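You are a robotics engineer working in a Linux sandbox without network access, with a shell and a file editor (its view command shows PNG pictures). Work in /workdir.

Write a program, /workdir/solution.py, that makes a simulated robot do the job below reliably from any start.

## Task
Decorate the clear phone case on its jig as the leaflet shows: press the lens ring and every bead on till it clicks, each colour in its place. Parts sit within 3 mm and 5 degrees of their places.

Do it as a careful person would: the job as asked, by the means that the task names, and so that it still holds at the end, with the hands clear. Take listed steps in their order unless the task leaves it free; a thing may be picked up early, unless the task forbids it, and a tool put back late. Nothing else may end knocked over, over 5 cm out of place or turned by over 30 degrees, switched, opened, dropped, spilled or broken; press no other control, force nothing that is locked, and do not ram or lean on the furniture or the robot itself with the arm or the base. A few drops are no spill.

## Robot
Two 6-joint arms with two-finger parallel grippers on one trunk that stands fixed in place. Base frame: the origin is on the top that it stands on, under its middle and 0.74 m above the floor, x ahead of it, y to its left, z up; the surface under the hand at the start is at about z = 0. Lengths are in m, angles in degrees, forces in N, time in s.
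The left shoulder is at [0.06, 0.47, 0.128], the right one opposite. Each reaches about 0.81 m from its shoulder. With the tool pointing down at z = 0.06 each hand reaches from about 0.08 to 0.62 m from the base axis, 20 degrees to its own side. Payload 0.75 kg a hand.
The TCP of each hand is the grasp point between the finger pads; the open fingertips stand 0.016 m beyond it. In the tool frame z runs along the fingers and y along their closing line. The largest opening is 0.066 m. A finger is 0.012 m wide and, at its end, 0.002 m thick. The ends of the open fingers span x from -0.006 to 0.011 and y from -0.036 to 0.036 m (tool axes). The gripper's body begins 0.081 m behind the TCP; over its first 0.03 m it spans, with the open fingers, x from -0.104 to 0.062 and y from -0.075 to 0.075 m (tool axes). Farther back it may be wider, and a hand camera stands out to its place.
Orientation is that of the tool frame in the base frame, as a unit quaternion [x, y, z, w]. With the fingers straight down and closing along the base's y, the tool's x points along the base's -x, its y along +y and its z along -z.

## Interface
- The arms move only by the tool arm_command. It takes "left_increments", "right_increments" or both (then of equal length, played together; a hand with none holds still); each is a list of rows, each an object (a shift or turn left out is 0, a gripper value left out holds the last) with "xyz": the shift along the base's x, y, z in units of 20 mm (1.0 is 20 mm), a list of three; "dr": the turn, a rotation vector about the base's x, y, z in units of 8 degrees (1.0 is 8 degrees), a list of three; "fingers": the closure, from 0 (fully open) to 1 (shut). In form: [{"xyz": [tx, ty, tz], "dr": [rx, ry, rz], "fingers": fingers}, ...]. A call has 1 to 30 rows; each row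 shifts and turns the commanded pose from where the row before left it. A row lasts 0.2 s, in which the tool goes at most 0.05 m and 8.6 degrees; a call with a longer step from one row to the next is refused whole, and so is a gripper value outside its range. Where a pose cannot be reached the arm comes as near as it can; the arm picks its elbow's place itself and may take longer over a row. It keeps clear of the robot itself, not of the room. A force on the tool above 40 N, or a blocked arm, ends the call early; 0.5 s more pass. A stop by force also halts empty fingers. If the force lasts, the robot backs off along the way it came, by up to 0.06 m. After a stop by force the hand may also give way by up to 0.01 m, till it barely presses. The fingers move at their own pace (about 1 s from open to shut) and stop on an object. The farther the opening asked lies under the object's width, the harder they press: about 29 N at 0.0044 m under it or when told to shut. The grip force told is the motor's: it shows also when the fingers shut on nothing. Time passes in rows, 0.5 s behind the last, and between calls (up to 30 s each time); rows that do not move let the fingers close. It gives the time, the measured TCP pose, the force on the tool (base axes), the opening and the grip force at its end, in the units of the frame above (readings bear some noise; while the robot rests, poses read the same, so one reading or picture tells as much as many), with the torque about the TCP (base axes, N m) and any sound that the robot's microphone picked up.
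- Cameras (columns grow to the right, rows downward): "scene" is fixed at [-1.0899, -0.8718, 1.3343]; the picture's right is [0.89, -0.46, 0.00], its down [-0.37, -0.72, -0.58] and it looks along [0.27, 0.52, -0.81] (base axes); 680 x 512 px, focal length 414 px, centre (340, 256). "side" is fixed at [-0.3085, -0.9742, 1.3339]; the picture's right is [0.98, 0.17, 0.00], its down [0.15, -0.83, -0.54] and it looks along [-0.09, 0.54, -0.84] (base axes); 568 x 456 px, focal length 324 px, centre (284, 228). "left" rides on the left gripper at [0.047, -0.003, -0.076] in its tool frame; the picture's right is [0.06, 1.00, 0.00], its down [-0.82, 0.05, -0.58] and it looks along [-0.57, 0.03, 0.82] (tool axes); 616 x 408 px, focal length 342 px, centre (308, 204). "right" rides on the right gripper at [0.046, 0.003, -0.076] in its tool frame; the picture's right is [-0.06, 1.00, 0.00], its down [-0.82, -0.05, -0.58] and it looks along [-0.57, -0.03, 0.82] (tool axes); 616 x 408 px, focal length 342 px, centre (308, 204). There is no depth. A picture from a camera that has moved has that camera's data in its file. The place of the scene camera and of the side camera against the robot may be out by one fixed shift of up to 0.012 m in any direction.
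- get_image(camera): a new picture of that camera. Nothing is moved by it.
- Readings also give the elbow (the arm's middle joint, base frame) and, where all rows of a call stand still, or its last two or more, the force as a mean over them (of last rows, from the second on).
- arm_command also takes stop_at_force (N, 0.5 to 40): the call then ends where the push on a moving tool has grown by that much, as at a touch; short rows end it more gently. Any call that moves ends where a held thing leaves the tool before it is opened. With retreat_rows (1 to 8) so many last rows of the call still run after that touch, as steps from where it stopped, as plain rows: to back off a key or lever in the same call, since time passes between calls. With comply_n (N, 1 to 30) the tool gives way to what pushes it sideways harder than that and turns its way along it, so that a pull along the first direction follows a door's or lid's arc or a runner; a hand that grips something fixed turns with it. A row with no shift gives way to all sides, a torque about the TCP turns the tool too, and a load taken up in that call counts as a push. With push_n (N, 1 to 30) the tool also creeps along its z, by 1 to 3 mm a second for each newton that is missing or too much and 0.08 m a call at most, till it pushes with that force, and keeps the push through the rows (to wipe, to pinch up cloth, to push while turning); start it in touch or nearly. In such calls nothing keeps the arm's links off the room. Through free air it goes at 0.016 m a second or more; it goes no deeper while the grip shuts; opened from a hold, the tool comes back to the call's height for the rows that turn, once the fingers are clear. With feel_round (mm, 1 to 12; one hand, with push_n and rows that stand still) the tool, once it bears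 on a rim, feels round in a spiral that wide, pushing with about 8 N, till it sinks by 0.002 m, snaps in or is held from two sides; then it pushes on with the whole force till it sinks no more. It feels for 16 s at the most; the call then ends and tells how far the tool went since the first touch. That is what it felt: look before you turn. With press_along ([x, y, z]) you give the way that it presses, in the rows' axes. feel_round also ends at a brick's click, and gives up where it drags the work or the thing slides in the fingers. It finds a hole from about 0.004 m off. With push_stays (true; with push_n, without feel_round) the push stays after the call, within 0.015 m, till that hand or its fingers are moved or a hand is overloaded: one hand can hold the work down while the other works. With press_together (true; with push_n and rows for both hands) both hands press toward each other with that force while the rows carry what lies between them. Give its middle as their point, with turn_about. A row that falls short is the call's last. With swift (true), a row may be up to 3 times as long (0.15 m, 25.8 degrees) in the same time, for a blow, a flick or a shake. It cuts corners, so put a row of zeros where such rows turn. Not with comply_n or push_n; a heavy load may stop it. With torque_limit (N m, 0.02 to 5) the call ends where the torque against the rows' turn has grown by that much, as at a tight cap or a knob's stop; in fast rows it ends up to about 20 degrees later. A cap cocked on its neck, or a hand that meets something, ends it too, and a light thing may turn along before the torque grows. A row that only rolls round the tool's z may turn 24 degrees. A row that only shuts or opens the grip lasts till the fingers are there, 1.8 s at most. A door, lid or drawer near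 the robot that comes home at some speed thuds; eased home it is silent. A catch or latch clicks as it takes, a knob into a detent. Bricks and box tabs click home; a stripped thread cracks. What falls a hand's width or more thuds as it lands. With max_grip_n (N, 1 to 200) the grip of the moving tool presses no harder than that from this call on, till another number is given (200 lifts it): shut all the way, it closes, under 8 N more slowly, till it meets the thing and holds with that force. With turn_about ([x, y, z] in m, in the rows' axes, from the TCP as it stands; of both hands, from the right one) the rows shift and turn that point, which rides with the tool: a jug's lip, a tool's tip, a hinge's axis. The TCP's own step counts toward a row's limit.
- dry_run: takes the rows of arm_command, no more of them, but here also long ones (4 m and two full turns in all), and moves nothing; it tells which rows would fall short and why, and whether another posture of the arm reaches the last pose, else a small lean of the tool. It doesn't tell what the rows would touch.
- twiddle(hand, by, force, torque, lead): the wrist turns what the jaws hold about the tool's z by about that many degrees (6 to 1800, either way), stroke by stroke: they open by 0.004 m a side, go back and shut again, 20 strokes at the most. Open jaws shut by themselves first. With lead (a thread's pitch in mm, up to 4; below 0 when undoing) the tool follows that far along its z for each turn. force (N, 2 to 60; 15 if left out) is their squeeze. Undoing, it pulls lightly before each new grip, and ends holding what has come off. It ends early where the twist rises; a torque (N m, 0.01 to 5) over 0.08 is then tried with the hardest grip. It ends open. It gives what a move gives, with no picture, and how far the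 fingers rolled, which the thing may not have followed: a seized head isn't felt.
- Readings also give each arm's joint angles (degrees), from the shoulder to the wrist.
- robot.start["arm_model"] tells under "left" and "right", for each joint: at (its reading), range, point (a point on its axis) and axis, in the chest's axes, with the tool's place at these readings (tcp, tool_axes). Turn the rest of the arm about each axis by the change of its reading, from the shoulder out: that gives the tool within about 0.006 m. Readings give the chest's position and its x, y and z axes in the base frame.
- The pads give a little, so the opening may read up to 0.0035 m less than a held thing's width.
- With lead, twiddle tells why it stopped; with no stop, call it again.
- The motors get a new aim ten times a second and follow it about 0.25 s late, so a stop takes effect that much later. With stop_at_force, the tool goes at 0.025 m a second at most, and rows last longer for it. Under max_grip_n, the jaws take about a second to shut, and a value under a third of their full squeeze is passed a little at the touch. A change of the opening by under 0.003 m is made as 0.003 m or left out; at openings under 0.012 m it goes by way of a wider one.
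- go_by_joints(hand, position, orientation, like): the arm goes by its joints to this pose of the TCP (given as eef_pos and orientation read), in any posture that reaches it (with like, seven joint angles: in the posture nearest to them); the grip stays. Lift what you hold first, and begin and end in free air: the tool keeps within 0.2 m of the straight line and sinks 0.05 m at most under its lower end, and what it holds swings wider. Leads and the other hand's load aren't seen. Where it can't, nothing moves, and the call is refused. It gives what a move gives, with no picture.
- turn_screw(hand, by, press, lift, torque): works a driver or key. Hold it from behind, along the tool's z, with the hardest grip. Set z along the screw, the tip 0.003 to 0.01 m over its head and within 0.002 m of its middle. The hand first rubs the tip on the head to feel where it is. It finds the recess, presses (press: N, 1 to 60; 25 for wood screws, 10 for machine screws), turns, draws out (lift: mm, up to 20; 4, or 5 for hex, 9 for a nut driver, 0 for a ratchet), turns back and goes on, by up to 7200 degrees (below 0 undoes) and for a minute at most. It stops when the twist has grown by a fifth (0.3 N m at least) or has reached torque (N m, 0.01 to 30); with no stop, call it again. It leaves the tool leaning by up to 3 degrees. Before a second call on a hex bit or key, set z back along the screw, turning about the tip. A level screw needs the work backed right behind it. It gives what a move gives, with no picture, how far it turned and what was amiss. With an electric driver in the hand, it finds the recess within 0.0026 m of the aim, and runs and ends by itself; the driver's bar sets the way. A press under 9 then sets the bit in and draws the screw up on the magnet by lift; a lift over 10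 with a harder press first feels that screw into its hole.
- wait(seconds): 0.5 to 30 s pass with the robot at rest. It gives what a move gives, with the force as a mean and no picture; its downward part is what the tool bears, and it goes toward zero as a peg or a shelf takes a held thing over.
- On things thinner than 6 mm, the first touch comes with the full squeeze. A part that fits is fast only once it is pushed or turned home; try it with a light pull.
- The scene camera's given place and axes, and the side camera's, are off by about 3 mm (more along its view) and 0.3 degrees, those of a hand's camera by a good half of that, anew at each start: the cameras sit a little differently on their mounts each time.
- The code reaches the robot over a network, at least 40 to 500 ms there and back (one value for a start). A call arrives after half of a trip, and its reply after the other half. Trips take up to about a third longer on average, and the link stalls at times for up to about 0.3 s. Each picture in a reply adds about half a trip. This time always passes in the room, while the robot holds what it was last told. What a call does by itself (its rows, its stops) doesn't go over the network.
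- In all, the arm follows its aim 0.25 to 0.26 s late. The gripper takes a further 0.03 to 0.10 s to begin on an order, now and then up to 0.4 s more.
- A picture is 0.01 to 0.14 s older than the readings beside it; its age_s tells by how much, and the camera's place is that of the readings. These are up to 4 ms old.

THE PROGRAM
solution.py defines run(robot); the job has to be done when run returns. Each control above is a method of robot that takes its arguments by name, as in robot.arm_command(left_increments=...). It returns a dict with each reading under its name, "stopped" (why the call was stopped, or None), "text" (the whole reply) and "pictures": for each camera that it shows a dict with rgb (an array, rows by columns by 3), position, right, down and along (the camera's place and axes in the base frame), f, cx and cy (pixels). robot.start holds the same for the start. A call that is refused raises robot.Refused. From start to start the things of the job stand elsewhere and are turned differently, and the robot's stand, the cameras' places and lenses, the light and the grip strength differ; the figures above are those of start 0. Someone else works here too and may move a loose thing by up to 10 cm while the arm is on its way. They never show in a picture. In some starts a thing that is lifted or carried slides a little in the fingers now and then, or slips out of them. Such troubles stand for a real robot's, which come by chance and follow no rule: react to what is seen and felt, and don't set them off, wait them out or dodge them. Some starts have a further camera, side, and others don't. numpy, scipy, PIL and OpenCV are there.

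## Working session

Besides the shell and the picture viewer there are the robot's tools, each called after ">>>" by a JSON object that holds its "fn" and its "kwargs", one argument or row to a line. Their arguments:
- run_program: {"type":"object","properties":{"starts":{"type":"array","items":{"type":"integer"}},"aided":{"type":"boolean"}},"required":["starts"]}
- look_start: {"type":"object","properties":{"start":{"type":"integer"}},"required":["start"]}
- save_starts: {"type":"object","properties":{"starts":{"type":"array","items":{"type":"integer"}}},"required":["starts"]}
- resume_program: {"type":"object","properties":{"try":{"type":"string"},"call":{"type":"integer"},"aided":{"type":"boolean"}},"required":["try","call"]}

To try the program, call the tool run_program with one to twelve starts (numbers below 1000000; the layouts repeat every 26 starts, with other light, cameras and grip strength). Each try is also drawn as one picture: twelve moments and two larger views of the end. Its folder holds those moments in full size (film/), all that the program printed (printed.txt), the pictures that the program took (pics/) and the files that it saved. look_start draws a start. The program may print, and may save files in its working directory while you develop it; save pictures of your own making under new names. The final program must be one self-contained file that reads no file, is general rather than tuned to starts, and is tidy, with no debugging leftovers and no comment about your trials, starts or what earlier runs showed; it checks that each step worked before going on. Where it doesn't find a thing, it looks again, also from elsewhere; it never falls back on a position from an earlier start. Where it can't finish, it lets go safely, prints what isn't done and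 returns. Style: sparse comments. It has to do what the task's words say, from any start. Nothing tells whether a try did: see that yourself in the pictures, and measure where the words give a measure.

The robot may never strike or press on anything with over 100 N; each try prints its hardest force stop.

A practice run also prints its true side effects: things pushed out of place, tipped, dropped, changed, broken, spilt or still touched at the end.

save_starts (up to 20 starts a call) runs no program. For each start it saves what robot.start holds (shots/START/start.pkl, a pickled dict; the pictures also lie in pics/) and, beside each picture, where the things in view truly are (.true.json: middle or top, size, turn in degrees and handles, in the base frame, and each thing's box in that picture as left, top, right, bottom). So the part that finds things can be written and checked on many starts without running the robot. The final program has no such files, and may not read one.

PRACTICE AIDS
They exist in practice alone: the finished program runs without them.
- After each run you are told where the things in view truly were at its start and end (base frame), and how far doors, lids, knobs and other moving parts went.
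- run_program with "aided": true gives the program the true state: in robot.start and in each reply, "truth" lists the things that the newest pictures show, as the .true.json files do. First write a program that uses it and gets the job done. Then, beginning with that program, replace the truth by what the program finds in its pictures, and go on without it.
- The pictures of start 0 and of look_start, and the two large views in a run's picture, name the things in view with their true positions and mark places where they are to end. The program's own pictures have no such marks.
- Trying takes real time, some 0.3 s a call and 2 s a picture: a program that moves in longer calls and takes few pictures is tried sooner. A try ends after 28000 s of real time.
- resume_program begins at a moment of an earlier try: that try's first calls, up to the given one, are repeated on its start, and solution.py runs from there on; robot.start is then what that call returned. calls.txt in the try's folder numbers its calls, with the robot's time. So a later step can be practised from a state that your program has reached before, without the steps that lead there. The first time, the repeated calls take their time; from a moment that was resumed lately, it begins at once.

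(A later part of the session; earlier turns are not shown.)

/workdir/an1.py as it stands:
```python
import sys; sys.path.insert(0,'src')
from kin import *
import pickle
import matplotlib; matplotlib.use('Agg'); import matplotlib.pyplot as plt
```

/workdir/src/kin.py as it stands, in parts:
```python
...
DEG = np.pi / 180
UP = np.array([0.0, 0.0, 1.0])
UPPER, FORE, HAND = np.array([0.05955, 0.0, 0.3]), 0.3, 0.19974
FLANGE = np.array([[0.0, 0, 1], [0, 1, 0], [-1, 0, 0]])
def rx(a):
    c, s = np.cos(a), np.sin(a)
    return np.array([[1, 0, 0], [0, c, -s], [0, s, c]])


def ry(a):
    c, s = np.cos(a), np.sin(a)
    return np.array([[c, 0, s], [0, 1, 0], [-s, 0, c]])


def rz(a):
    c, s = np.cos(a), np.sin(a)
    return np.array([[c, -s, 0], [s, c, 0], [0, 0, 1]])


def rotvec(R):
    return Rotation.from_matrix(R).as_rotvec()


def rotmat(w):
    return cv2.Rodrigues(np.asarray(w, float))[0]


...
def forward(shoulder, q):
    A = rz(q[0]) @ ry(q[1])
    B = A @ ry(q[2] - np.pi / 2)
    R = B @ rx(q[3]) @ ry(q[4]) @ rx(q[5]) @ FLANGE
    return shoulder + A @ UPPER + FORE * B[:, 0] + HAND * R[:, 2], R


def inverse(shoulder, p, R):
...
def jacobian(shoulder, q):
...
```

```bash
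cd /workdir; rm an1.py; python3 - <<'EOF'
import sys; sys.path.insert(0,'/workdir/src')
from kin import *
import pickle
np.set_printoptions(suppress=True,linewidth=200,precision=1,floatmode='fixed')
L,case,st=pickle.load(open(f'/workdir/runs/005_start3/log.pkl','rb'))
h='right'; sh=np.array([.06,-.47,.128])
E=[l for l in L if l['h']==h]
Q=np.array([np.delete(l['r'][h+'_joint angles'],2) for l in E])
QC=np.array([inverse(sh,l['cp'],l['cR']) for l in E])/DEG
for i,l in enumerate(E[:54]):
    r=l['r']; R=Rotation.from_quat(r[h+'_orientation']).as_matrix()
    print(i,l['n'],(l['cp']-r[h+'_eef_pos'])*1000,rotvec(l['cR']@R.T)/DEG,QC[i]-Q[i],Q[i]-Q[i-1] if l['n']==1 else np.sign(Q[i]-Q[i-1]).astype(int))
EOF
```

```text
0 11 [-1.7 -0.2 -3.5] [-0.5 -0.2  0.0] [ 0.4 -0.6  1.1 -0.4 -0.8  0.3] [-1  1 -1 -1  1 -1]
1 15 [-0.3  0.9 -5.4] [0.5 0.5 0.8] [-0.4  0.6  0.5  2.0 -1.3 -2.2] [ 1  1  1 -1 -1  1]
2 13 [2.3 1.3 0.4] [-0.0 -0.0  0.1] [-0.1  0.9 -1.6 -0.1  0.7 -0.1] [-1  1 -1  1  1 -1]
3 14 [0.7 1.0 7.4] [ 1.6 -1.8 -0.4] [ 0.5 -1.1  0.9 -3.9 -1.7  4.0] [ 1 -1  1 -1 -1 -1]
4 8 [-0.2 -0.3  4.0] [ 2.0 -1.5  0.2] [ 0.3 -1.1  1.5 -3.5 -1.6  3.7] [ 1 -1  1 -1  1 -1]
5 12 [ 0.5  4.2 -0.8] [ 0.1 -0.8 -0.7] [ 0.5  0.9 -0.9 -1.2  0.3  1.7] [ 1  1 -1  1  1  1]
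6 5 [ 0.9  0.4 -5.4] [-0.5 -0.2 -0.7] [ 0.1  0.8 -0.2 -1.0  0.2  1.4] [-1  1  1 -1 -1  1]
7 14 [1.7 1.7 0.6] [ 1.2  0.6 -0.5] [-0.5  0.0 -0.3  1.1 -0.5  0.1] [-1  1 -1  1  1  1]
8 12 [ 0.3 -0.3 10.5] [ 0.9 -1.4  0.2] [ 0.0 -1.4  0.1 -0.2 -0.2 -0.2] [-1 -1  1  1 -1 -1]
9 4 [1.0 0.0 8.8] [ 0.3 -1.6 -0.1] [ 0.2 -1.3 -0.1 -0.6 -0.5  0.4] [-1 -1  1  1 -1 -1]
10 13 [ 1.1  3.0 -0.9] [1.0 0.4 0.9] [-0.2  0.9 -0.6  1.2  0.6 -1.3] [ 1  1 -1 -1  1  1]
11 9 [2.2 3.2 0.4] [1.1 0.4 0.4] [-0.5 -0.0 -0.2  0.7 -1.0 -0.6] [ 1  1 -1 -1  1  1]
12 14 [-0.3 -0.7  8.9] [ 1.0 -0.5 -0.4] [ 0.2 -0.9 -0.1 -0.4  0.5  0.6] [ 1 -1  1 -1  1 -1]
13 22 [2.3 3.5 0.9] [ 2.4 -0.6  0.3] [-0.4 -0.7  1.3  0.7 -2.9 -0.8] [-1  1 -1  1  1 -1]
14 32 [2.3 0.7 0.7] [0.8 0.7 0.0] [-0.6  0.3 -0.5  0.9 -0.0 -0.3] [-1  1 -1  1  1  1]
15 33 [ 1.7  2.6 10.2] [ 2.3 -2.3 -0.8] [ 0.1 -1.7  1.3  2.2 -2.4 -2.1] [-1 -1  1  1 -1 -1]
16 1 [-0.1  4.9  9.8] [ 2.3 -1.8 -0.7] [ 0.4 -1.4  1.0  2.4 -2.0 -1.8] [ 0.0  0.0  0.0  0.1 -0.1  0.0]
17 1 [0.9 5.2 8.5] [ 2.3 -1.9 -0.6] [ 0.4 -1.1  0.7  2.2 -2.0 -1.9] [0.3 0.0 0.0 0.5 0.3 0.4]
18 1 [0.9 5.1 6.5] [ 2.0 -1.8 -0.3] [ 0.4 -0.8  0.6  2.1 -1.9 -2.0] [ 0.3  0.0 -0.2  0.4  0.2  0.4]
19 1 [0.7 5.0 3.5] [ 1.6 -1.4 -0.5] [ 0.5 -0.5  0.6  1.8 -1.9 -1.6] [ 0.2  0.0 -0.3  0.6  0.3 -0.1]
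20 1 [1.1 4.3 1.8] [ 1.6 -1.1 -0.2] [ 0.2 -0.2  0.6  2.1 -1.7 -2.2] [ 0.6  0.0 -0.3  0.0  0.1  0.9]
21 1 [1.2 4.8 0.5] [ 1.5 -1.1 -0.5] [ 0.3 -0.1  0.7  2.1 -2.0 -1.9] [ 0.2  0.2 -0.4  0.3  0.6  0.0]
22 1 [1.3 5.1 0.3] [ 1.5 -0.8 -0.5] [ 0.4  0.1  0.4  1.9 -1.7 -1.6] [0.2 0.1 0.0 0.5 0.0 0.0]
23 1 [ 0.9  4.7 -0.3] [ 1.4 -1.2 -0.4] [ 0.4  0.0  0.6  1.7 -1.9 -1.8] [ 0.3  0.4 -0.5  0.5  0.5  0.5]
24 1 [ 2.9  2.1 -0.0] [ 1.3 -1.7 -0.5] [ 0.1 -0.3  0.9  1.5 -2.2 -2.1] [ 0.0  0.0  0.0 -0.1  0.0  0.0]
25 1 [3.0 1.3 1.0] [ 1.4 -1.8 -1.0] [ 0.1 -0.6  1.2  1.6 -2.5 -1.8] [-0.3  0.0  0.0 -0.4  0.0 -0.6]
26 1 [2.3 1.0 1.9] [ 1.4 -1.9 -0.8] [ 0.1 -0.9  1.5  1.8 -2.6 -2.1] [-0.3  0.0  0.0 -0.5 -0.2  0.0]
27 1 [1.4 0.6 3.7] [ 1.7 -2.2 -0.9] [ 0.1 -1.2  1.7  2.0 -2.7 -2.3] [-0.3  0.0  0.1 -0.5 -0.2 -0.1]
28 1 [1.7 0.1 5.9] [ 1.9 -2.1 -0.9] [-0.0 -1.5  1.6  2.0 -2.5 -2.2] [-0.2  0.0  0.4 -0.3 -0.5 -0.4]
29 1 [ 1.7 -0.2  8.0] [ 2.2 -2.4 -1.0] [-0.1 -1.8  1.8  2.2 -2.6 -2.4] [-0.2  0.0  0.1 -0.5 -0.2 -0.1]
30 1 [1.5 0.6 9.6] [ 2.4 -2.4 -1.0] [-0.0 -2.0  1.7  2.2 -2.6 -2.2] [-0.4 -0.1  0.4 -0.3 -0.3 -0.5]
31 1 [1.9 0.9 9.0] [ 2.0 -2.4 -1.1] [ 0.1 -1.8  1.5  1.9 -2.6 -1.9] [-0.4 -0.5  0.5  0.0 -0.3 -0.6]
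32 1 [1.2 0.5 9.1] [ 2.1 -2.3 -0.9] [ 0.1 -2.0  1.7  2.0 -2.6 -2.0] [-0.3 -0.1  0.1 -0.4 -0.3 -0.2]
33 1 [1.6 0.2 8.8] [ 2.1 -2.5 -0.9] [-0.0 -1.9  1.7  2.0 -2.6 -2.2] [-0.2 -0.4  0.3 -0.3 -0.3 -0.1]
34 1 [1.8 0.1 9.0] [ 2.0 -2.5 -0.9] [ 0.1 -1.9  1.6  1.9 -2.6 -2.2] [-0.4 -0.3  0.4 -0.2 -0.3 -0.3]
35 1 [1.6 0.7 8.8] [ 1.8 -2.6 -0.7] [ 0.1 -1.9  1.5  1.8 -2.6 -2.1] [-0.3 -0.3  0.4 -0.2 -0.3 -0.4]
36 1 [1.6 0.3 8.8] [ 1.8 -2.8 -0.6] [ 0.1 -1.8  1.5  1.6 -2.6 -2.2] [-0.3 -0.4  0.3 -0.1 -0.3 -0.2]
37 1 [1.8 0.4 8.5] [ 2.1 -2.3 -0.7] [-0.1 -1.7  1.5  2.2 -2.3 -2.3] [-0.1 -0.4  0.3 -0.9 -0.6 -0.2]
38 1 [1.8 0.4 8.5] [ 2.0 -2.3 -0.7] [-0.1 -1.7  1.5  2.1 -2.3 -2.3] [-0.3 -0.3  0.3 -0.2 -0.3 -0.3]
39 1 [1.5 0.2 8.3] [ 1.9 -2.5 -0.6] [-0.0 -1.7  1.4  2.0 -2.3 -2.3] [-0.4 -0.3  0.4 -0.2 -0.3 -0.3]
40 1 [0.3 2.5 7.8] [ 1.8 -1.9 -0.6] [ 0.3 -1.4  1.1  1.8 -1.9 -1.7] [ 0.0  0.0  0.0  0.5 -0.1 -0.3]
41 1 [0.5 3.7 7.6] [ 1.9 -1.7 -0.4] [ 0.3 -1.1  0.8  2.1 -1.7 -1.8] [0.3 0.0 0.0 0.0 0.1 0.4]
42 1 [2.2 4.9 6.9] [ 2.0 -2.0 -0.2] [ 0.3 -0.8  0.5  2.3 -2.0 -2.3] [0.3 0.0 0.0 0.1 0.6 0.8]
43 1 [3.2 3.6 3.3] [ 1.7 -1.8 -0.6] [ 0.1 -0.5  0.7  2.0 -2.2 -2.1] [ 0.5  0.0 -0.5  0.6  0.5  0.1]
44 1 [2.3 4.6 1.9] [ 1.7 -1.5 -0.3] [ 0.2 -0.2  0.6  2.2 -2.0 -2.3] [ 0.2  0.0 -0.2  0.1  0.1  0.5]
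45 1 [2.2 4.8 0.5] [ 1.7 -1.1 -0.4] [ 0.2  0.1  0.4  2.3 -1.7 -2.1] [ 0.3  0.0 -0.1  0.2  0.0  0.1]
46 1 [ 1.2  5.3 -0.3] [ 1.5 -0.9 -0.3] [ 0.3  0.2  0.5  2.2 -1.7 -2.0] [ 0.2  0.2 -0.4  0.4  0.3  0.2]
47 1 [ 0.6  5.3 -0.5] [ 1.5 -0.9 -0.5] [ 0.4  0.1  0.6  2.1 -2.0 -1.7] [ 0.2  0.4 -0.4  0.4  0.6  0.0]
48 1 [ 1.0  5.6 -1.2] [ 1.2 -0.8 -0.2] [ 0.4  0.3  0.3  1.8 -1.7 -1.6] [0.3 0.1 0.0 0.6 0.0 0.2]
49 1 [ 1.8  4.4 -0.9] [ 1.5 -1.0 -0.5] [ 0.2  0.2  0.6  2.1 -1.9 -2.0] [ 0.5  0.4 -0.6  0.0  0.5  0.7]
50 1 [1.2 4.8 0.0] [ 1.4 -1.1 -0.1] [ 0.4  0.1  0.4  1.8 -1.7 -1.9] [ 0.1  0.4 -0.1  0.6  0.1  0.2]
51 1 [ 1.2  4.1 -0.6] [ 1.5 -1.0 -0.4] [ 0.3  0.0  0.7  2.1 -1.9 -2.1] [ 0.4  0.4 -0.6  0.0  0.5  0.5]
52 34 [-0.2  0.5  6.1] [ 2.5 -0.6  0.7] [-0.6 -1.2  1.1  2.3 -2.2 -2.4] [ 1 -1  1 -1 -1  1]
53 16 [ 2.5  3.4 -0.0] [-0.4 -0.3  0.3] [ 0.1  0.9 -1.2 -0.4  0.6  0.1] [-1  1 -1  1  1 -1]
```

```bash
cd /workdir; cat > an1.py <<'EOF'
import sys; sys.path.insert(0,'/workdir/src')
from kin import *
import pickle
np.set_printoptions(suppress=True,linewidth=200,precision=1,floatmode='fixed')
def model(dx=23,dy=24.5,px=25):
    H=[(30+px,-dy)]+[(30-dx*i,s*dy) for i in range(5) for s in(1,-1)]+[(30-dx*(i+.5),0) for i in range(4)]
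    return np.c_[np.array(H)/1000,np.full(15,0.036)]
K35=cv2.getStructuringElement(cv2.MORPH_RECT,(31,31))
def holes(rgb):
    g=cv2.GaussianBlur(rgb[...,1].astype(np.float32),(0,0),0.6)
    bg=cv2.morphologyEx(g,cv2.MORPH_CLOSE,K35)
    rel=g/np.maximum(bg,1)
    m=((rel<0.72)&(bg>90)).astype(np.uint8)
    n,lab,st,c=cv2.connectedComponentsWithStats(m); out=[]
    for i in range(1,n):
        x,y,w,h,a=st[i]
        if 15<a<600 and a>0.6*w*h and x>2 and y>2 and x+w<614 and y+h<406:
            W=np.clip((0.86-rel[y-2:y+h+2,x-2:x+w+2])/0.28,0,1); M=cv2.moments(W)
            if max(W[0].max(),W[-1].max(),W[:,0].max(),W[:,-1].max())<0.3: out.append((x-2+M['m10']/M['m00'],y-2+M['m01']/M['m00']))
    return np.array(out)+0.5
def proj(C,R,X,f=341.6,k=0,c=(308,204)):
    Y=(X-C)@R; u=Y[:,:2]/Y[:,2:]; return u*(1+k*(u**2).sum(1,keepdims=True))*f+c
def pnp(p,case):
    U=holes(p['rgb']); C=p['position']; R=Rotation.from_matrix(np.c_[p['right'],p['down'],p['along']]).as_matrix()
    if len(U)<6: return
    X=model()+[case[0],case[1],0]
    D=np.c_[(U-[308,204])/p['f'],np.ones(len(U))]@R.T; G=C+D*((0.036-C[2])/D[:,2:])
    best=(0,)
    for g in G:
        for x in X:
            t=g-x
            if np.linalg.norm(t)<0.02:
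                d=np.linalg.norm(G[:,None]-t-X[None],axis=2); s=np.exp(-(d.min(0)/0.006)**2).sum()-np.linalg.norm(t)*50
                if s>best[0]: best=(s,d)
    if best[0]<4: return
    d=best[1]; I=np.where(d.min(0)<0.006)[0]; J=d.argmin(0)[I]; x=np.zeros(6)
    for it in range(3):
        if len(I)<7: return
        s=least_squares(lambda x:(proj(C+x[:3],rotmat(x[3:])@R,X[I])-U[J]).ravel(),x,loss='soft_l1'); x=s.x
        d=np.linalg.norm(U[:,None]-proj(C+x[:3],rotmat(x[3:])@R,X)[None],axis=2); I=np.where(d.min(0)<2.5)[0]; J=d.argmin(0)[I]
    return dict(I=I,U=U[J],C0=C,R0=R,C=C+x[:3],R=rotmat(x[3:])@R,rms=s.fun.std())
if __name__=='__main__':
  for run in ('005_start3','005_start5'):
    L,case,st=pickle.load(open(f'/workdir/runs/{run}/log.pkl','rb'))
    for l in L:
        l['fit']=pnp(l['pic'],case) if 'pic' in l else None
        if 'pic' in l: l['pic']={k:v for k,v in l['pic'].items() if k!='rgb'}
    pickle.dump((L,case),open(f'/workdir/my/{run}.pkl','wb'))
    for h in ('left','right'):
        F=[l['fit'] for l in L if l['h']==h and l['fit'] and l['n']>1 and len(l['fit']['I'])>=9]
        print(h,len(F),np.median([f['rms'] for f in F]))
        def res(x):
            X=model(23,x[0],x[1])+[case[0],case[1],0]
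            return np.concatenate([(proj(f['C']+x[6+6*i:9+6*i],rotmat(x[9+6*i:12+6*i])@f['R'],X[f['I']],x[2],x[3],x[4:6])-f['U']).ravel() for i,f in enumerate(F)])
        s=least_squares(res,np.r_[24.5,25,341.6,0,308,204,np.zeros(6*len(F))],x_scale='jac',loss='soft_l1',f_scale=0.2,max_nfev=25); print(list(s.x[:6].round(3)),s.fun.std())
        l=[l for l in L if l['h']==h and l['fit']]
        M=np.array([np.r_[(Rt:=Rotation.from_quat(e['r'][h+'_orientation']).as_matrix()).T@(e['fit']['C0']-e['r'][h+'_eef_pos'])*1000,rotvec(Rt.T@e['fit']['R0'])/DEG] for e in l]); print(list(M.mean(0).round(2)),list(M.std(0).round(2)))
EOF
python3 an1.py | sed 's/np.float64//g'
```

```text
left 41 0.08218201354693665
[(24.463), (25.303), (341.686), (0.0), (307.852), (203.978)] 0.12673579118796374
[(46.82), (-3.59), (-76.61), (-28.08), (-26.45), (83.62)] [(0.16), (0.17), (0.15), (0.05), (0.05), (0.05)]
right 44 0.05130825194312489
[(24.47), (25.275), (341.479), (0.001), (307.937), (203.674)] 0.12622204959059125
[(45.63), (3.64), (-77.04), (-26.88), (-28.53), (90.21)] [(0.16), (0.17), (0.16), (0.06), (0.05), (0.05)]
left 31 0.09383004007414056
[(24.443), (25.297), (341.512), (-0.002), (308.124), (204.503)] 0.22033916522027241
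[(47.15), (-3.61), (-76.4), (-28.11), (-26.44), (83.65)] [(0.17), (0.16), (0.14), (0.07), (0.07), (0.05)]
right 35 0.050598690100349
[(24.474), (25.313), (341.934), (0.001), (307.826), (203.745)] 0.04299677073309055
[(45.63), (3.66), (-77.06), (-26.87), (-28.52), (90.2)] [(0.15), (0.19), (0.22), (0.09), (0.06), (0.05)]
```

```bash
cd /workdir; sed -i 's/def model(dx=23,dy=24.5,px=25)/def model(dx=23,dy=24.47,px=25.3)/' an1.py; python3 an1.py >/dev/null; cat > an2.py <<'EOF'
from an1 import *
def load(run,h):
    L,case=pickle.load(open(f'/workdir/my/{run}.pkl','rb'))
    sh=np.array([.06,.47 if h=='left' else -.47,.128])
    E=[l for l in L if l['h']==h]
    P=[l for l in E if l['fit']]
    Rt=[Rotation.from_quat(e['r'][h+'_orientation']).as_matrix() for e in P]
    Rm=Rotation.from_matrix([a.T@e['fit']['R0'] for a,e in zip(Rt,P)]).mean().as_matrix()
    tm=np.mean([a.T@(e['fit']['C0']-e['r'][h+'_eef_pos']) for a,e in zip(Rt,P)],0)
    sg=np.array([-1,1,1,-1,1,-1]) if h=='left' else 1
    for i,l in enumerate(E):
        l['q']=np.delete(l['r'][h+'_joint angles'],2)*sg*DEG; l['dq']=l['q']-E[max(i-1,0)]['q']; l['qc']=inverse(sh,l['cp'],l['cR'])
        if l['fit']:
            f=l['fit']; l['Rr']=f['R0']@Rm.T; l['pr']=f['C0']-l['Rr']@tm
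            l['Rt']=f['R']@Rm.T; l['pt']=f['C']-l['Rt']@tm; l['qt']=inverse(sh,l['pt'],l['Rt'])
    return E,sh,case,Rm,tm
if __name__=='__main__':
    E,sh,*_=load('005_start3','right')
    for i,l in enumerate(E[:62]):
        if l['fit'] and (i<16 or i>50 or i%2): print(i,'true-read',(l['pt']-l['pr'])*1000,rotvec(l['Rt']@l['Rr'].T)/DEG,(l['qt']-l['q'])/DEG,'cmd-read',(l['qc']-l['q'])/DEG,(l['q']/DEG).round().astype(int)[3:])
EOF
python3 an2.py
```

```text
1 true-read [-5.0  6.2  2.1] [ 3.0 -0.3 -0.5] [ 0.8 -0.6  1.5  0.5 -3.5  1.5] cmd-read [-0.4  0.6  0.5  2.0 -1.3 -2.2] [ -1  33 120]
2 true-read [-5.3  4.6 -3.2] [ 3.7 -0.3 -0.1] [ 0.1 -3.1  6.2  1.7 -6.2 -1.0] cmd-read [-0.1  0.9 -1.6 -0.1  0.7 -0.1] [ 12 101  27]
3 true-read [-3.5  5.5  3.0] [ 3.0  0.1 -0.1] [ 0.3 -0.5  1.1  0.5 -3.2  1.1] cmd-read [ 0.5 -1.1  0.9 -3.9 -1.7  4.0] [-14  28 -35]
4 true-read [-8.2  7.5 -1.5] [2.3 1.4 0.9] [ 0.5 -0.1  0.5  1.1 -2.5  0.9] cmd-read [ 0.3 -1.1  1.5 -3.5 -1.6  3.7] [-42  38 -60]
5 true-read [-6.7  5.8 -3.1] [2.6 1.2 0.8] [ 0.3 -0.6  1.4  1.3 -3.2  0.5] cmd-read [ 0.5  0.9 -0.9 -1.2  0.3  1.7] [-24  60  13]
6 true-read [-7.3  4.6 -1.1] [2.7 0.8 0.5] [ 0.3 -0.7  1.6  0.8 -3.2  0.9] cmd-read [ 0.1  0.8 -0.2 -1.0  0.2  1.4] [-25  44  49]
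7 true-read [-7.4  7.4 -3.4] [3.2 0.4 0.5] [ 0.3 -1.7  3.4  1.9 -4.3  0.2] cmd-read [-0.5  0.0 -0.3  1.1 -0.5  0.1] [ -4  93 122]
8 true-read [-0.2  4.5  0.4] [ 2.6 -1.4 -1.8] [ 0.2 -1.3  2.7  2.2 -4.3 -1.1] cmd-read [ 0.0 -1.4  0.1 -0.2 -0.2 -0.2] [33 64 25]
9 true-read [ 2.8  1.9 -0.7] [ 1.7 -1.8 -2.7] [ 0.3 -1.2  2.5  2.6 -4.3 -1.7] cmd-read [ 0.2 -1.3 -0.1 -0.6 -0.5  0.4] [ 51  59 -21]
10 true-read [0.4 4.4 1.0] [ 2.1 -1.5 -2.3] [ 0.3 -1.4  2.5  2.3 -4.1 -1.2] cmd-read [-0.2  0.9 -0.6  1.2  0.6 -1.3] [46 67 86]
11 true-read [-9.2  7.3 -5.0] [2.4 1.3 1.0] [ 0.5 -0.5  1.4  1.5 -3.0  0.7] cmd-read [-0.5 -0.0 -0.2  0.7 -1.0 -0.6] [-26  69 147]
12 true-read [13.8  4.6 -7.5] [1.2 1.9 1.0] [-2.6  0.3  0.3  1.2 -4.0 -2.1] cmd-read [ 0.2 -0.9 -0.1 -0.4  0.5  0.6] [-42  71  64]
13 true-read [-4.3  8.9 -0.6] [3.2 0.3 0.0] [ 0.2 -0.6  1.4  1.9 -3.3 -0.1] cmd-read [-0.4 -0.7  1.3  0.7 -2.9 -0.8] [   0   73 -142]
14 true-read [-7.2  6.5 -3.5] [3.3 0.2 0.4] [ 0.3 -2.9  5.9  1.8 -5.6 -0.3] cmd-read [-0.6  0.3 -0.5  0.9 -0.0 -0.3] [  4 106 108]
15 true-read [4.2 3.3 2.4] [ 1.8 -1.6 -2.5] [ 0.3 -0.8  1.5  2.4 -3.7 -0.9] cmd-read [ 0.1 -1.7  1.3  2.2 -2.4 -2.1] [  46   51 -158]
17 true-read [4.3 3.5 2.1] [ 1.8 -1.6 -2.5] [ 0.3 -0.8  1.5  2.5 -3.7 -1.0] cmd-read [ 0.4 -1.1  0.7  2.2 -2.0 -1.9] [  47   51 -157]
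19 true-read [4.4 3.4 2.0] [ 1.9 -1.6 -2.6] [ 0.3 -0.8  1.5  2.4 -3.7 -1.1] cmd-read [ 0.5 -0.5  0.6  1.8 -1.9 -1.6] [  48   52 -157]
21 true-read [4.5 3.4 2.0] [ 1.9 -1.6 -2.6] [ 0.2 -0.8  1.6  2.5 -3.8 -1.2] cmd-read [ 0.3 -0.1  0.7  2.1 -2.0 -1.9] [  48   52 -156]
23 true-read [4.7 3.6 1.7] [ 1.9 -1.5 -2.7] [ 0.2 -0.8  1.7  2.5 -3.8 -1.2] cmd-read [ 0.4  0.0  0.6  1.7 -1.9 -1.8] [  49   53 -156]
25 true-read [4.6 3.4 1.9] [ 1.8 -1.5 -2.6] [ 0.2 -0.8  1.5  2.5 -3.7 -1.1] cmd-read [ 0.1 -0.6  1.2  1.6 -2.5 -1.8] [  49   53 -156]
27 true-read [4.5 3.4 2.2] [ 1.8 -1.6 -2.6] [ 0.3 -0.8  1.6  2.4 -3.8 -1.0] cmd-read [ 0.1 -1.2  1.7  2.0 -2.7 -2.3] [  48   52 -156]
29 true-read [4.3 3.6 2.2] [ 1.9 -1.6 -2.6] [ 0.2 -0.8  1.6  2.4 -3.7 -1.1] cmd-read [-0.1 -1.8  1.8  2.2 -2.6 -2.4] [  47   52 -157]
31 true-read [4.2 3.4 2.6] [ 1.8 -1.7 -2.5] [ 0.3 -0.9  1.5  2.4 -3.8 -1.0] cmd-read [ 0.1 -1.8  1.5  1.9 -2.6 -1.9] [  47   51 -158]
33 true-read [4.0 3.5 2.2] [ 1.8 -1.7 -2.5] [ 0.3 -0.9  1.6  2.4 -3.7 -1.0] cmd-read [-0.0 -1.9  1.7  2.0 -2.6 -2.2] [  46   51 -158]
35 true-read [4.1 3.6 2.3] [ 1.8 -1.7 -2.5] [ 0.3 -0.9  1.5  2.4 -3.8 -0.9] cmd-read [ 0.1 -1.9  1.5  1.8 -2.6 -2.1] [  46   50 -159]
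37 true-read [3.7 3.5 2.5] [ 1.8 -1.7 -2.4] [ 0.3 -0.9  1.5  2.4 -3.8 -0.9] cmd-read [-0.1 -1.7  1.5  2.2 -2.3 -2.3] [  45   49 -159]
39 true-read [3.6 3.5 2.8] [ 1.8 -1.8 -2.5] [ 0.4 -0.9  1.5  2.3 -3.8 -0.8] cmd-read [-0.0 -1.7  1.4  2.0 -2.3 -2.3] [  44   48 -160]
41 true-read [3.8 3.5 2.5] [ 1.7 -1.8 -2.4] [ 0.4 -0.9  1.5  2.3 -3.8 -0.8] cmd-read [ 0.3 -1.1  0.8  2.1 -1.7 -1.8] [  45   48 -160]
43 true-read [3.8 3.6 2.5] [ 1.9 -1.7 -2.5] [ 0.3 -0.9  1.6  2.4 -3.8 -1.0] cmd-read [ 0.1 -0.5  0.7  2.0 -2.2 -2.1] [  45   50 -159]
45 true-read [3.9 3.3 2.3] [ 1.9 -1.7 -2.5] [ 0.3 -0.9  1.6  2.5 -3.9 -1.0] cmd-read [ 0.2  0.1  0.4  2.3 -1.7 -2.1] [  46   50 -158]
47 true-read [4.2 3.6 2.3] [ 1.8 -1.7 -2.6] [ 0.3 -0.8  1.6  2.4 -3.9 -1.0] cmd-read [ 0.4  0.1  0.6  2.1 -2.0 -1.7] [  46   51 -158]
49 true-read [4.2 3.4 2.2] [ 1.9 -1.6 -2.6] [ 0.3 -0.8  1.6  2.4 -3.8 -1.1] cmd-read [ 0.2  0.2  0.6  2.1 -1.9 -2.0] [  47   51 -157]
51 true-read [4.4 3.6 2.2] [ 1.9 -1.6 -2.6] [ 0.3 -0.8  1.5  2.4 -3.7 -1.1] cmd-read [ 0.3  0.0  0.7  2.1 -1.9 -2.1] [  48   52 -156]
52 true-read [-4.3  7.1  2.5] [ 3.2 -0.3 -0.4] [ 0.8 -0.5  1.3  1.0 -3.6  1.0] cmd-read [-0.6 -1.2  1.1  2.3 -2.2 -2.4] [  3  38 162]
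53 true-read [-2.4  4.3  1.2] [ 3.1 -0.5 -0.9] [ 0.3 -1.1  2.3  1.7 -4.1 -0.2] cmd-read [ 0.1  0.9 -1.2 -0.4  0.6  0.1] [12 53 29]
54 true-read [3.2 5.4 0.9] [ 2.4 -1.5 -2.2] [ 0.2 -0.9  1.8  2.4 -3.9 -1.2] cmd-read [ 0.2 -0.2  0.8  0.7 -1.8 -1.1] [  40   65 -128]
55 true-read [-8.2  5.1 -1.8] [2.6 1.0 0.6] [ 0.5 -0.6  1.4  0.8 -3.0  1.1] cmd-read [ 0.3 -0.9 -0.4 -0.1  0.2  0.3] [-28  45  65]
56 true-read [-4.1  6.6 -8.7] [1.9 1.9 1.8] [ 0.1 -0.8  2.0  2.4 -3.3  0.5] cmd-read [ 0.4 -1.5  2.5 -0.1 -2.4  1.1] [ -38  110 -117]
57 true-read [14.9  5.9 -6.6] [2.3 1.7 1.3] [-2.1  0.4 -0.1  2.0 -3.5 -2.1] cmd-read [-0.5 -2.6  0.8  1.0 -1.3  0.2] [-28  92 149]
58 true-read [-3.9  5.0 -6.6] [2.5 1.3 1.7] [ 0.1 -2.4  4.9  2.3 -4.7  0.9] cmd-read [ 0.2  0.1  0.1 -1.3 -0.4  0.3] [-29 109 -21]
59 true-read [-4.7  6.8 -1.9] [3.1 0.4 0.4] [ 0.1 -1.0  2.0  1.7 -3.7 -0.0] cmd-read [ 0.3 -1.6  0.3 -1.2 -0.8  0.9] [ -8  75 -24]
60 true-read [1.0 4.7 2.7] [ 2.9 -0.9 -1.3] [ 0.1 -0.8  1.6  1.8 -3.9 -0.4] cmd-read [ 0.5 -1.7  0.6 -1.4 -1.6  1.3] [ 17  44 -52]
61 true-read [-1.4  4.1  1.0] [ 3.0 -1.3 -1.9] [ 0.1 -1.7  3.5  2.6 -4.7 -1.6] cmd-read [-0.4  1.1 -1.5  0.8  1.0 -0.5] [34 66 63]
```

```bash
cd /workdir; cat > an3.py <<'EOF'
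from an2 import *
np.set_printoptions(precision=2)
def feats(sh,l,kind):
    q=l['q']; J=jacobian(sh,q); R=l['Rr']; p=l['pr']
    cols={}
    for j in range(5): cols[f'q{j}']=J[:,j]
    for k in range(3):
        cols[f't{k}']=np.r_[R[:,k],0,0,0]; cols[f'r{k}']=np.r_[np.cross(R[:,k],R@[-.047,0,.076]),R[:,k]]
    if 'g' in kind:
        w=p-HAND*R[:,2]; A=rz(q[0])@ry(q[1]); el=sh+A@UPPER
        tq=lambda j,v:J[3:,j]@np.cross(v,-UP)
        cols['g1']=J[:,1]*tq(1,w-sh+0.05*R[:,2]); cols['g2']=J[:,2]*tq(2,w-el+0.05*R[:,2]); cols['g3']=J[:,3]*tq(3,R[:,2]); cols['g4']=J[:,4]*tq(4,R[:,2])
    if 'h' in kind:
        cols['h1']=J[:,1]*tq(1,el-sh); cols['h3']=J[:,3]*tq(3,R[:,0]); cols['h4']=J[:,4]*tq(4,R[:,0]); cols['h5']=J[:,5]*tq(5,R[:,0])
    if 'b' in kind:
        for k in range(3): cols[f'b{k}']=np.eye(6)[k]
    if 'w' in kind:
        for k in range(2): e=np.eye(3)[k]; cols[f'w{k}']=np.r_[np.cross(e,p-sh),e]
    if 's' in kind: cols['s']=np.r_[l['fit']['C']-l['case'],0,0,0]
    return cols
for kind in ('s','sb','sg','sgb','sgbh'):
  print('==',kind)
  for run in ('005_start3','005_start5'):
    for h in ('left','right'):
        E,sh,case,Rm,tm=load(run,h); E=[l for l in E if l['fit'] and l['n']>1 and l['fit']['rms']<0.2 and len(l['fit']['I'])>=9]
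        for l in E: l['case']=np.r_[case[:2],0.036]
        F=[feats(sh,l,kind) for l in E]; W=np.array([1,1,1,.1,.1,.1])
        A=np.array([np.array(list(f.values())).T*W[:,None] for f in F]); b=np.array([np.r_[l['pt']-l['pr'],rotvec(l['Rt']@l['Rr'].T)]*W for l in E])
        w=np.ones(len(E))
        for it in range(20):
            x=np.linalg.lstsq((A*w[:,None,None]).reshape(-1,A.shape[2]),(b*w[:,None]).ravel(),rcond=None)[0]; e=A@x-b; n=np.linalg.norm(e,axis=1); w=1/(1+(n/(2*np.median(n)))**2)
        ok=n<0.008
        print(run,h,ok.sum(),len(ok),e[ok,:3].std(0)*1000,e[ok,3:].std(0)*10/DEG)
        if kind in('sg','sgb'): print('    ',' '.join('%s=%.2f'%(k,v*(1000 if k[0] in 'tb' else 100 if k=='s' else 1/DEG)) for k,v in zip(F[0],x)))
EOF
python3 an3.py
```

```text
== s
005_start3 left 41 41 [0.54 0.93 0.63] [0.22 0.35 0.10]
005_start3 right 38 40 [0.73 1.53 1.08] [0.27 0.25 0.24]
005_start5 left 23 28 [0.99 0.73 0.94] [0.36 0.30 0.18]
005_start5 right 35 35 [0.42 0.29 0.63] [0.19 0.12 0.06]
== sb
005_start3 left 41 41 [0.58 0.45 0.47] [0.17 0.29 0.06]
005_start3 right 38 40 [0.24 0.21 0.23] [0.07 0.06 0.04]
005_start5 left 23 28 [0.43 0.53 0.66] [0.27 0.13 0.15]
005_start5 right 35 35 [0.15 0.32 0.39] [0.10 0.07 0.05]
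== sg
005_start3 left 41 41 [0.54 0.79 0.46] [0.31 0.30 0.09]
     q0=0.63 q1=1.01 q2=0.42 q3=0.09 q4=1.68 t0=-1.17 r0=-0.10 t1=5.00 r1=0.07 t2=-1.16 r2=5.45 g1=-0.61 g2=-3.09 g3=-0.45 g4=0.12 s=-2.46
005_start3 right 38 40 [0.55 1.14 0.51] [0.43 0.16 0.12]
     q0=0.23 q1=-1.71 q2=-0.30 q3=1.82 q4=-3.01 t0=1.28 r0=0.09 t1=-1.44 r1=-0.07 t2=0.75 r2=-0.16 g1=1.68 g2=5.99 g3=0.80 g4=-0.75 s=-0.69
005_start5 left 23 28 [0.70 0.63 0.71] [0.30 0.47 0.19]
     q0=2.79 q1=-1.38 q2=1.26 q3=-6.75 q4=1.46 t0=-1.17 r0=0.23 t1=2.53 r1=-0.06 t2=-1.20 r2=0.88 g1=0.87 g2=-3.56 g3=1.06 g4=-0.15 s=-2.10
005_start5 right 35 35 [0.44 0.28 0.54] [0.17 0.16 0.06]
     q0=1.81 q1=1.21 q2=-0.15 q3=-4.11 q4=-1.01 t0=-0.38 r0=0.06 t1=1.12 r1=0.15 t2=-0.15 r2=0.45 g1=-0.93 g2=-1.15 g3=-0.12 g4=-0.11 s=-2.40
== sgb
005_start3 left 41 41 [0.57 0.44 0.47] [0.17 0.28 0.06]
     q0=0.15 q1=0.28 q2=0.36 q3=0.17 q4=1.66 t0=-1.06 r0=-0.12 t1=4.59 r1=-0.04 t2=-0.65 r2=4.99 g1=0.02 g2=-0.78 g3=-0.16 g4=-0.19 b0=4.98 b1=-0.60 b2=-0.23 s=-2.06
005_start3 right 38 40 [0.23 0.21 0.23] [0.07 0.06 0.04]
     q0=-0.58 q1=0.08 q2=-0.13 q3=1.87 q4=-2.63 t0=2.12 r0=0.06 t1=-2.04 r1=-0.03 t2=-2.42 r2=-0.89 g1=-0.04 g2=-0.08 g3=0.06 g4=-0.11 b0=-9.27 b1=-1.92 b2=-0.91 s=-2.36
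005_start5 left 23 28 [0.42 0.54 0.65] [0.27 0.13 0.16]
     q0=1.80 q1=-0.68 q2=-0.26 q3=-6.61 q4=1.85 t0=-0.89 r0=0.14 t1=1.36 r1=-0.04 t2=-5.04 r2=-0.08 g1=0.17 g2=-1.76 g3=0.06 g4=-0.02 b0=5.54 b1=6.44 b2=-4.86 s=-2.65
005_start5 right 35 35 [0.17 0.26 0.40] [0.10 0.07 0.04]
     q0=1.05 q1=0.42 q2=0.62 q3=-3.99 q4=-0.89 t0=-0.26 r0=0.08 t1=0.53 r1=0.15 t2=-0.86 r2=-0.29 g1=-0.00 g2=-2.95 g3=-0.11 g4=-0.32 b0=-5.33 b1=4.28 b2=-2.36 s=-2.45
== sgbh
005_start3 left 41 41 [0.56 0.43 0.48] [0.16 0.28 0.07]
005_start3 right 38 40 [0.23 0.21 0.22] [0.07 0.06 0.04]
005_start5 left 23 28 [0.32 0.55 0.68] [0.26 0.14 0.18]
005_start5 right 35 35 [0.17 0.26 0.41] [0.10 0.07 0.05]
```

```bash
cd /workdir; sed -i 's/def model(dx=23,dy=24.47,px=25.3)/def model(dx=23.5,dy=25,px=25.85)/' an1.py; python3 an1.py >/dev/null; cat > an3.py <<'EOF'
from an2 import *
np.set_printoptions(precision=2)
def grav(sh,q):
    J=jacobian(sh,q); p,R=forward(sh,q)
    w=p-HAND*R[:,2]; A=rz(q[0])@ry(q[1]); el=sh+A@UPPER
    tq=lambda j,v:J[3:,j]@np.cross(v,-UP)
    return np.array([0,tq(1,w-sh+0.05*R[:,2]+0.7*(el-sh)),tq(2,w-el+0.05*R[:,2]),tq(3,R[:,2]),tq(4,R[:,2]),tq(5,R[:,0])])
for kind in ('','g','gl','gs'):
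  print('==',kind)
  for run in ('005_start3','005_start5'):
    for h in ('left','right'):
        E,sh,case,Rm,tm=load(run,h); E=[l for l in E if l['fit'] and l['n']>1 and l['fit']['rms']<0.2 and len(l['fit']['I'])>=9]
        for l in E: l['qr']=inverse(sh,l['pr'],l['Rr']); l['g']=grav(sh,l['qr'])
        def err(x):
            o=[]
            for l in E:
                p,R=forward(sh+x[6:9],l['qr']+x[:6]+('g' in kind)*x[15:21]*l['g']+x[21:27]*(('l' in kind)*np.sign(l['dq'])+('s' in kind)*np.tanh(l['g']*10)))
                o.append(np.r_[(p+R@(tm+x[9:12])-l['fit']['C'])*1000,rotvec(R@rotmat(x[12:15])@Rm@l['fit']['R'].T)/DEG])
                o[-1][:3]+=np.cross(o[-1][3:]*DEG,-R@tm*1000)
            return np.array(o)
        s=least_squares(lambda x:np.r_[(err(x)*[1,1,1,3,3,3]).ravel(),x*1,x[12:15]*50],np.zeros(27),loss='cauchy',f_scale=0.5,x_scale=0.01)
        e=err(s.x); ok=np.abs(e).max(1)<4; x=s.x
        print(run,h,ok.sum(),len(ok),e[ok].std(0))
        print('   q',x[:6]/DEG,'b',x[6:9]*1000,'t',x[9:12]*1000,'r',x[12:15]/DEG,'g',x[16:21]/DEG if 'g' in kind else '',x[21:]/DEG if len(kind)>1 else '')
EOF
python3 an3.py
```

```text
== 
005_start3 left 41 41 [0.63 0.56 0.77 0.15 0.28 0.04]
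   q [0.19 0.37 0.08 0.42 1.60 4.90] b [ 3.28 -0.57  0.76] t [-1.14  0.67 -0.21] r [-0.07 -0.05  0.00] g  
005_start3 right 37 38 [0.19 0.21 0.23 0.07 0.06 0.04]
   q [-0.57  0.11 -0.17  1.91 -2.67 -0.93] b [-10.05  -2.03  -0.53] t [ 1.99 -1.34 -1.67] r [ 0.05 -0.03  0.00] g  
005_start5 left 19 23 [0.45 0.43 0.70 0.27 0.08 0.16]
   q [ 1.83 -0.54 -0.73 -6.80  1.80 -0.17] b [ 4.99  7.00 -4.39] t [-1.21  1.15 -3.63] r [ 0.05 -0.01 -0.00] g  
005_start5 right 37 37 [0.22 0.39 0.58 0.07 0.05 0.03]
   q [ 1.06  0.39 -0.18 -4.13 -0.97 -0.18] b [-6.05  4.27 -1.33] t [-0.46  0.75  0.68] r [ 0.05  0.13 -0.00] g  
== g
005_start3 left 41 41 [0.64 0.56 0.81 0.14 0.27 0.05]
   q [0.16 0.28 0.14 0.45 1.64 4.86] b [ 3.55 -0.71  0.10] t [-1.15  0.66 -0.68] r [-0.07 -0.05  0.00] g [ 0.08 -0.12 -0.14 -0.18  0.01] 
005_start3 right 37 38 [0.19 0.21 0.21 0.07 0.06 0.04]
   q [-0.57  0.12 -0.40  1.91 -2.67 -0.93] b [-10.02  -1.97  -0.47] t [ 2.00 -1.34 -1.67] r [ 0.06 -0.03 -0.00] g [-0.03  0.87  0.04 -0.08  0.04] 
005_start5 left 19 23 [0.38 0.43 0.68 0.26 0.08 0.17]
   q [ 1.81 -0.88  0.14 -6.79  1.87 -0.21] b [ 5.42  6.52 -5.17] t [-1.24  1.16 -3.53] r [ 0.04 -0.00 -0.00] g [ 0.27 -2.60  0.06  0.08 -0.05] 
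005_start5 right 37 37 [0.24 0.37 0.57 0.06 0.06 0.03]
   q [ 1.07  0.31  0.01 -4.13 -0.94 -0.17] b [-5.87  4.43 -1.73] t [-0.45  0.76  0.38] r [ 0.05  0.13 -0.00] g [ 0.09 -0.53 -0.07 -0.13  0.01] 
== gl
005_start3 left 41 41 [0.64 0.56 0.83 0.14 0.27 0.05]
   q [0.14 0.36 0.18 0.46 1.65 4.85] b [ 3.60 -0.65  0.03] t [-1.17  0.67 -0.63] r [-0.07 -0.05  0.00] g [-0.05 -0.32 -0.15 -0.23  0.01] [ 0.00  0.03  0.01 -0.00 -0.02 -0.01]
005_start3 right 37 38 [0.19 0.20 0.19 0.07 0.05 0.04]
   q [-0.57  0.15 -0.33  1.91 -2.67 -0.93] b [-9.98 -1.94 -0.52] t [ 1.99 -1.34 -1.65] r [ 0.05 -0.03  0.00] g [-0.11  0.66  0.03 -0.04  0.04] [ 0.00  0.02  0.00 -0.01  0.02  0.00]
005_start5 left 19 23 [0.38 0.42 0.70 0.25 0.08 0.17]
   q [ 1.82 -0.91  0.16 -6.80  1.85 -0.20] b [ 5.34  6.48 -5.30] t [-1.28  1.18 -3.72] r [ 0.04  0.00 -0.00] g [ 0.31 -2.58  0.02  0.04 -0.04] [-0.00 -0.05 -0.07 -0.01 -0.05 -0.00]
005_start5 right 37 37 [0.23 0.37 0.57 0.07 0.05 0.03]
   q [ 1.07  0.18 -0.67 -4.14 -0.94 -0.16] b [-5.86  4.41 -1.56] t [-0.45  0.75  0.52] r [ 0.06  0.13 -0.00] g [ 0.31  1.76 -0.05 -0.14 -0.01] [ 0.01 -0.02  0.03  0.01  0.03 -0.00]
== gs
005_start3 left 41 41 [0.64 0.55 0.81 0.14 0.27 0.05]
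   q [0.15 0.29 0.82 0.45 1.64 4.86] b [ 3.59 -0.71  0.06] t [-1.15  0.64 -0.68] r [-0.07 -0.05  0.00] g [ 0.07 -0.48 -0.12 -0.30 -0.05] [ 0.00 -0.01 -0.57 -0.00  0.05  0.02]
005_start3 right 37 38 [0.18 0.21 0.21 0.07 0.06 0.04]
   q [-0.57  3.51  0.13  1.91 -2.67 -0.93] b [-10.01  -1.96  -0.48] t [ 2.00 -1.34 -1.67] r [ 0.06 -0.03  0.00] g [-0.02  1.06  0.06 -0.03  0.02] [ 0.00 -3.40 -0.59 -0.01 -0.02  0.01]
005_start5 left 19 23 [0.38 0.41 0.68 0.26 0.08 0.16]
   q [ 1.81 -4.09 -0.38 -6.79  1.87 -0.20] b [ 5.45  6.46 -5.22] t [-1.23  1.15 -3.48] r [ 0.04  0.00 -0.00] g [ 0.30 -2.48 -0.11  0.12  0.14] [-0.00  3.17  0.50  0.05 -0.01 -0.06]
005_start5 right 37 37 [0.24 0.35 0.58 0.06 0.05 0.03]
   q [ 1.07  1.20  0.21 -4.13 -0.93 -0.16] b [-5.88  4.34 -1.59] t [-0.45  0.75  0.44] r [ 0.05  0.13 -0.00] g [ 0.07  0.30 -0.12 -0.04  0.06] [-0.00 -0.87 -0.45  0.02 -0.05 -0.02]
```

```bash
cd /workdir; cat > an4.py <<'EOF'
from an2 import *
np.set_printoptions(precision=2)
def fk(sh,q,e):
    A=rx(e[0])@ry(e[1])@rz(q[0])@rx(e[2])@ry(q[1]); B=A@ry(q[2]-np.pi/2)@rz(e[3])
    R=B@rx(q[3])@rz(e[4])@ry(q[4])@rz(e[5])@rx(q[5])@FLANGE
    return sh+A@(UPPER*(1+e[6]))+FORE*(1+e[7])*B[:,0]+HAND*R[:,2],R
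for kind in ([0,1],[2,3],[4,5],[6,7],[8,9,10],[11,12,13]):
  print('==',kind)
  for run in ('005_start3','005_start5'):
    for h in ('left','right'):
        E,sh,case,Rm,tm=load(run,h); E=[l for l in E if l['fit'] and l['n']>1 and l['fit']['rms']<0.2 and len(l['fit']['I'])>=9]
        for l in E: l['qr']=inverse(sh,l['pr'],l['Rr'])
        def err(x):
            o=[]; e=np.zeros(14); e[kind]=x[15:]
            for l in E:
                p,R=fk(sh+x[6:9],l['qr']+x[:6]+np.r_[e[8:14]]*(l['qr']-[0,.5,1,0,1.5,0]),e)
                o.append(np.r_[(p+R@(tm+x[9:12])-l['fit']['C'])*1000,rotvec(R@rotmat(x[12:15])@Rm@l['fit']['R'].T)/DEG])
                o[-1][:3]+=np.cross(o[-1][3:]*DEG,-R@tm*1000)
            return np.array(o)
        s=least_squares(lambda x:np.r_[(err(x)*[1,1,1,3,3,3]).ravel(),x*1,x[12:15]*50],np.zeros(15+len(kind)),loss='cauchy',f_scale=0.5,x_scale=0.01)
        e=err(s.x); ok=np.abs(e).max(1)<4; x=s.x
        print(run,h,ok.sum(),e[ok].std(0),x[15:]/DEG,x[6:9]*1000)
EOF
python3 an4.py
```

```text
== [0, 1]
005_start3 left 41 [0.49 0.46 0.28 0.13 0.26 0.04] [-0.04 -0.57] [6.26 0.58 0.29]
005_start3 right 37 [0.18 0.21 0.23 0.07 0.06 0.04] [-0.07  0.01] [-9.88 -2.10 -0.60]
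005_start5 left 19 [0.24 0.54 0.30 0.27 0.08 0.07] [-0.45  0.43] [ 2.33  6.20 -1.66]
005_start5 right 37 [0.13 0.19 0.17 0.06 0.05 0.04] [-0.11 -0.32] [-4.27  3.08 -0.77]
== [2, 3]
005_start3 left 41 [0.49 0.44 0.90 0.14 0.27 0.04] [0.40 0.02] [4.90 0.13 0.79]
005_start3 right 37 [0.17 0.22 0.23 0.07 0.06 0.04] [-0.02 -0.03] [-10.00  -2.05  -0.53]
005_start5 left 19 [0.22 0.49 0.69 0.27 0.08 0.06] [-0.65  0.07] [ 3.53  6.29 -1.98]
005_start5 right 37 [0.12 0.21 0.63 0.07 0.05 0.04] [-0.26 -0.02] [-5.29  3.79 -1.05]
== [4, 5]
005_start3 left 41 [0.61 0.57 0.80 0.15 0.28 0.03] [0.03 0.07] [ 3.32 -0.47  0.88]
005_start3 right 37 [0.18 0.22 0.22 0.07 0.06 0.02] [-0.04  0.10] [-10.05  -2.01  -0.49]
005_start5 left 19 [0.41 0.45 0.71 0.27 0.07 0.07] [ 0.01 -0.32] [ 5.30  7.11 -3.07]
005_start5 right 37 [0.20 0.39 0.57 0.07 0.06 0.03] [-0.08 -0.01] [-6.01  4.32 -1.33]
== [6, 7]
005_start3 left 41 [0.64 0.56 0.78 0.15 0.28 0.04] [ 0.06 -0.01] [ 3.23 -0.45  0.53]
005_start3 right 37 [0.19 0.22 0.20 0.07 0.06 0.04] [-0.20 -0.16] [-9.31 -0.71 -0.59]
005_start5 left 19 [0.40 0.43 0.67 0.27 0.08 0.17] [-0.15 -0.27] [ 5.99  5.14 -5.35]
005_start5 right 37 [0.23 0.36 0.59 0.07 0.05 0.03] [-0.48 -0.60] [-3.67  8.76 -2.52]
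== [8, 9, 10]
005_start3 left 41 [0.65 0.55 0.78 0.14 0.28 0.04] [-0.01  0.08  0.02] [ 3.37 -0.68  0.58]
005_start3 right 37 [0.19 0.22 0.21 0.07 0.06 0.04] [-0.00 -0.08 -0.09] [-9.88 -1.76 -0.85]
005_start5 left 19 [0.43 0.42 0.68 0.26 0.07 0.16] [ 0.01  0.06 -0.03] [ 5.44  6.70 -5.02]
005_start5 right 37 [0.26 0.34 0.55 0.06 0.05 0.04] [-0.30 -0.16 -0.17] [-5.95  4.30 -1.86]
== [11, 12, 13]
005_start3 left 41 [0.63 0.58 0.80 0.14 0.27 0.05] [ 0.07  0.04 -0.00] [ 3.30 -0.62  0.42]
005_start3 right 37 [0.18 0.21 0.22 0.07 0.06 0.04] [-0.03  0.07 -0.00] [-9.92 -1.85 -0.68]
005_start5 left 19 [0.42 0.43 0.71 0.27 0.08 0.16] [ 0.05 -0.05  0.00] [ 4.62  6.93 -4.39]
005_start5 right 37 [0.22 0.40 0.58 0.06 0.05 0.03] [ 0.04  0.09 -0.00] [-5.88  4.50 -1.70]
```

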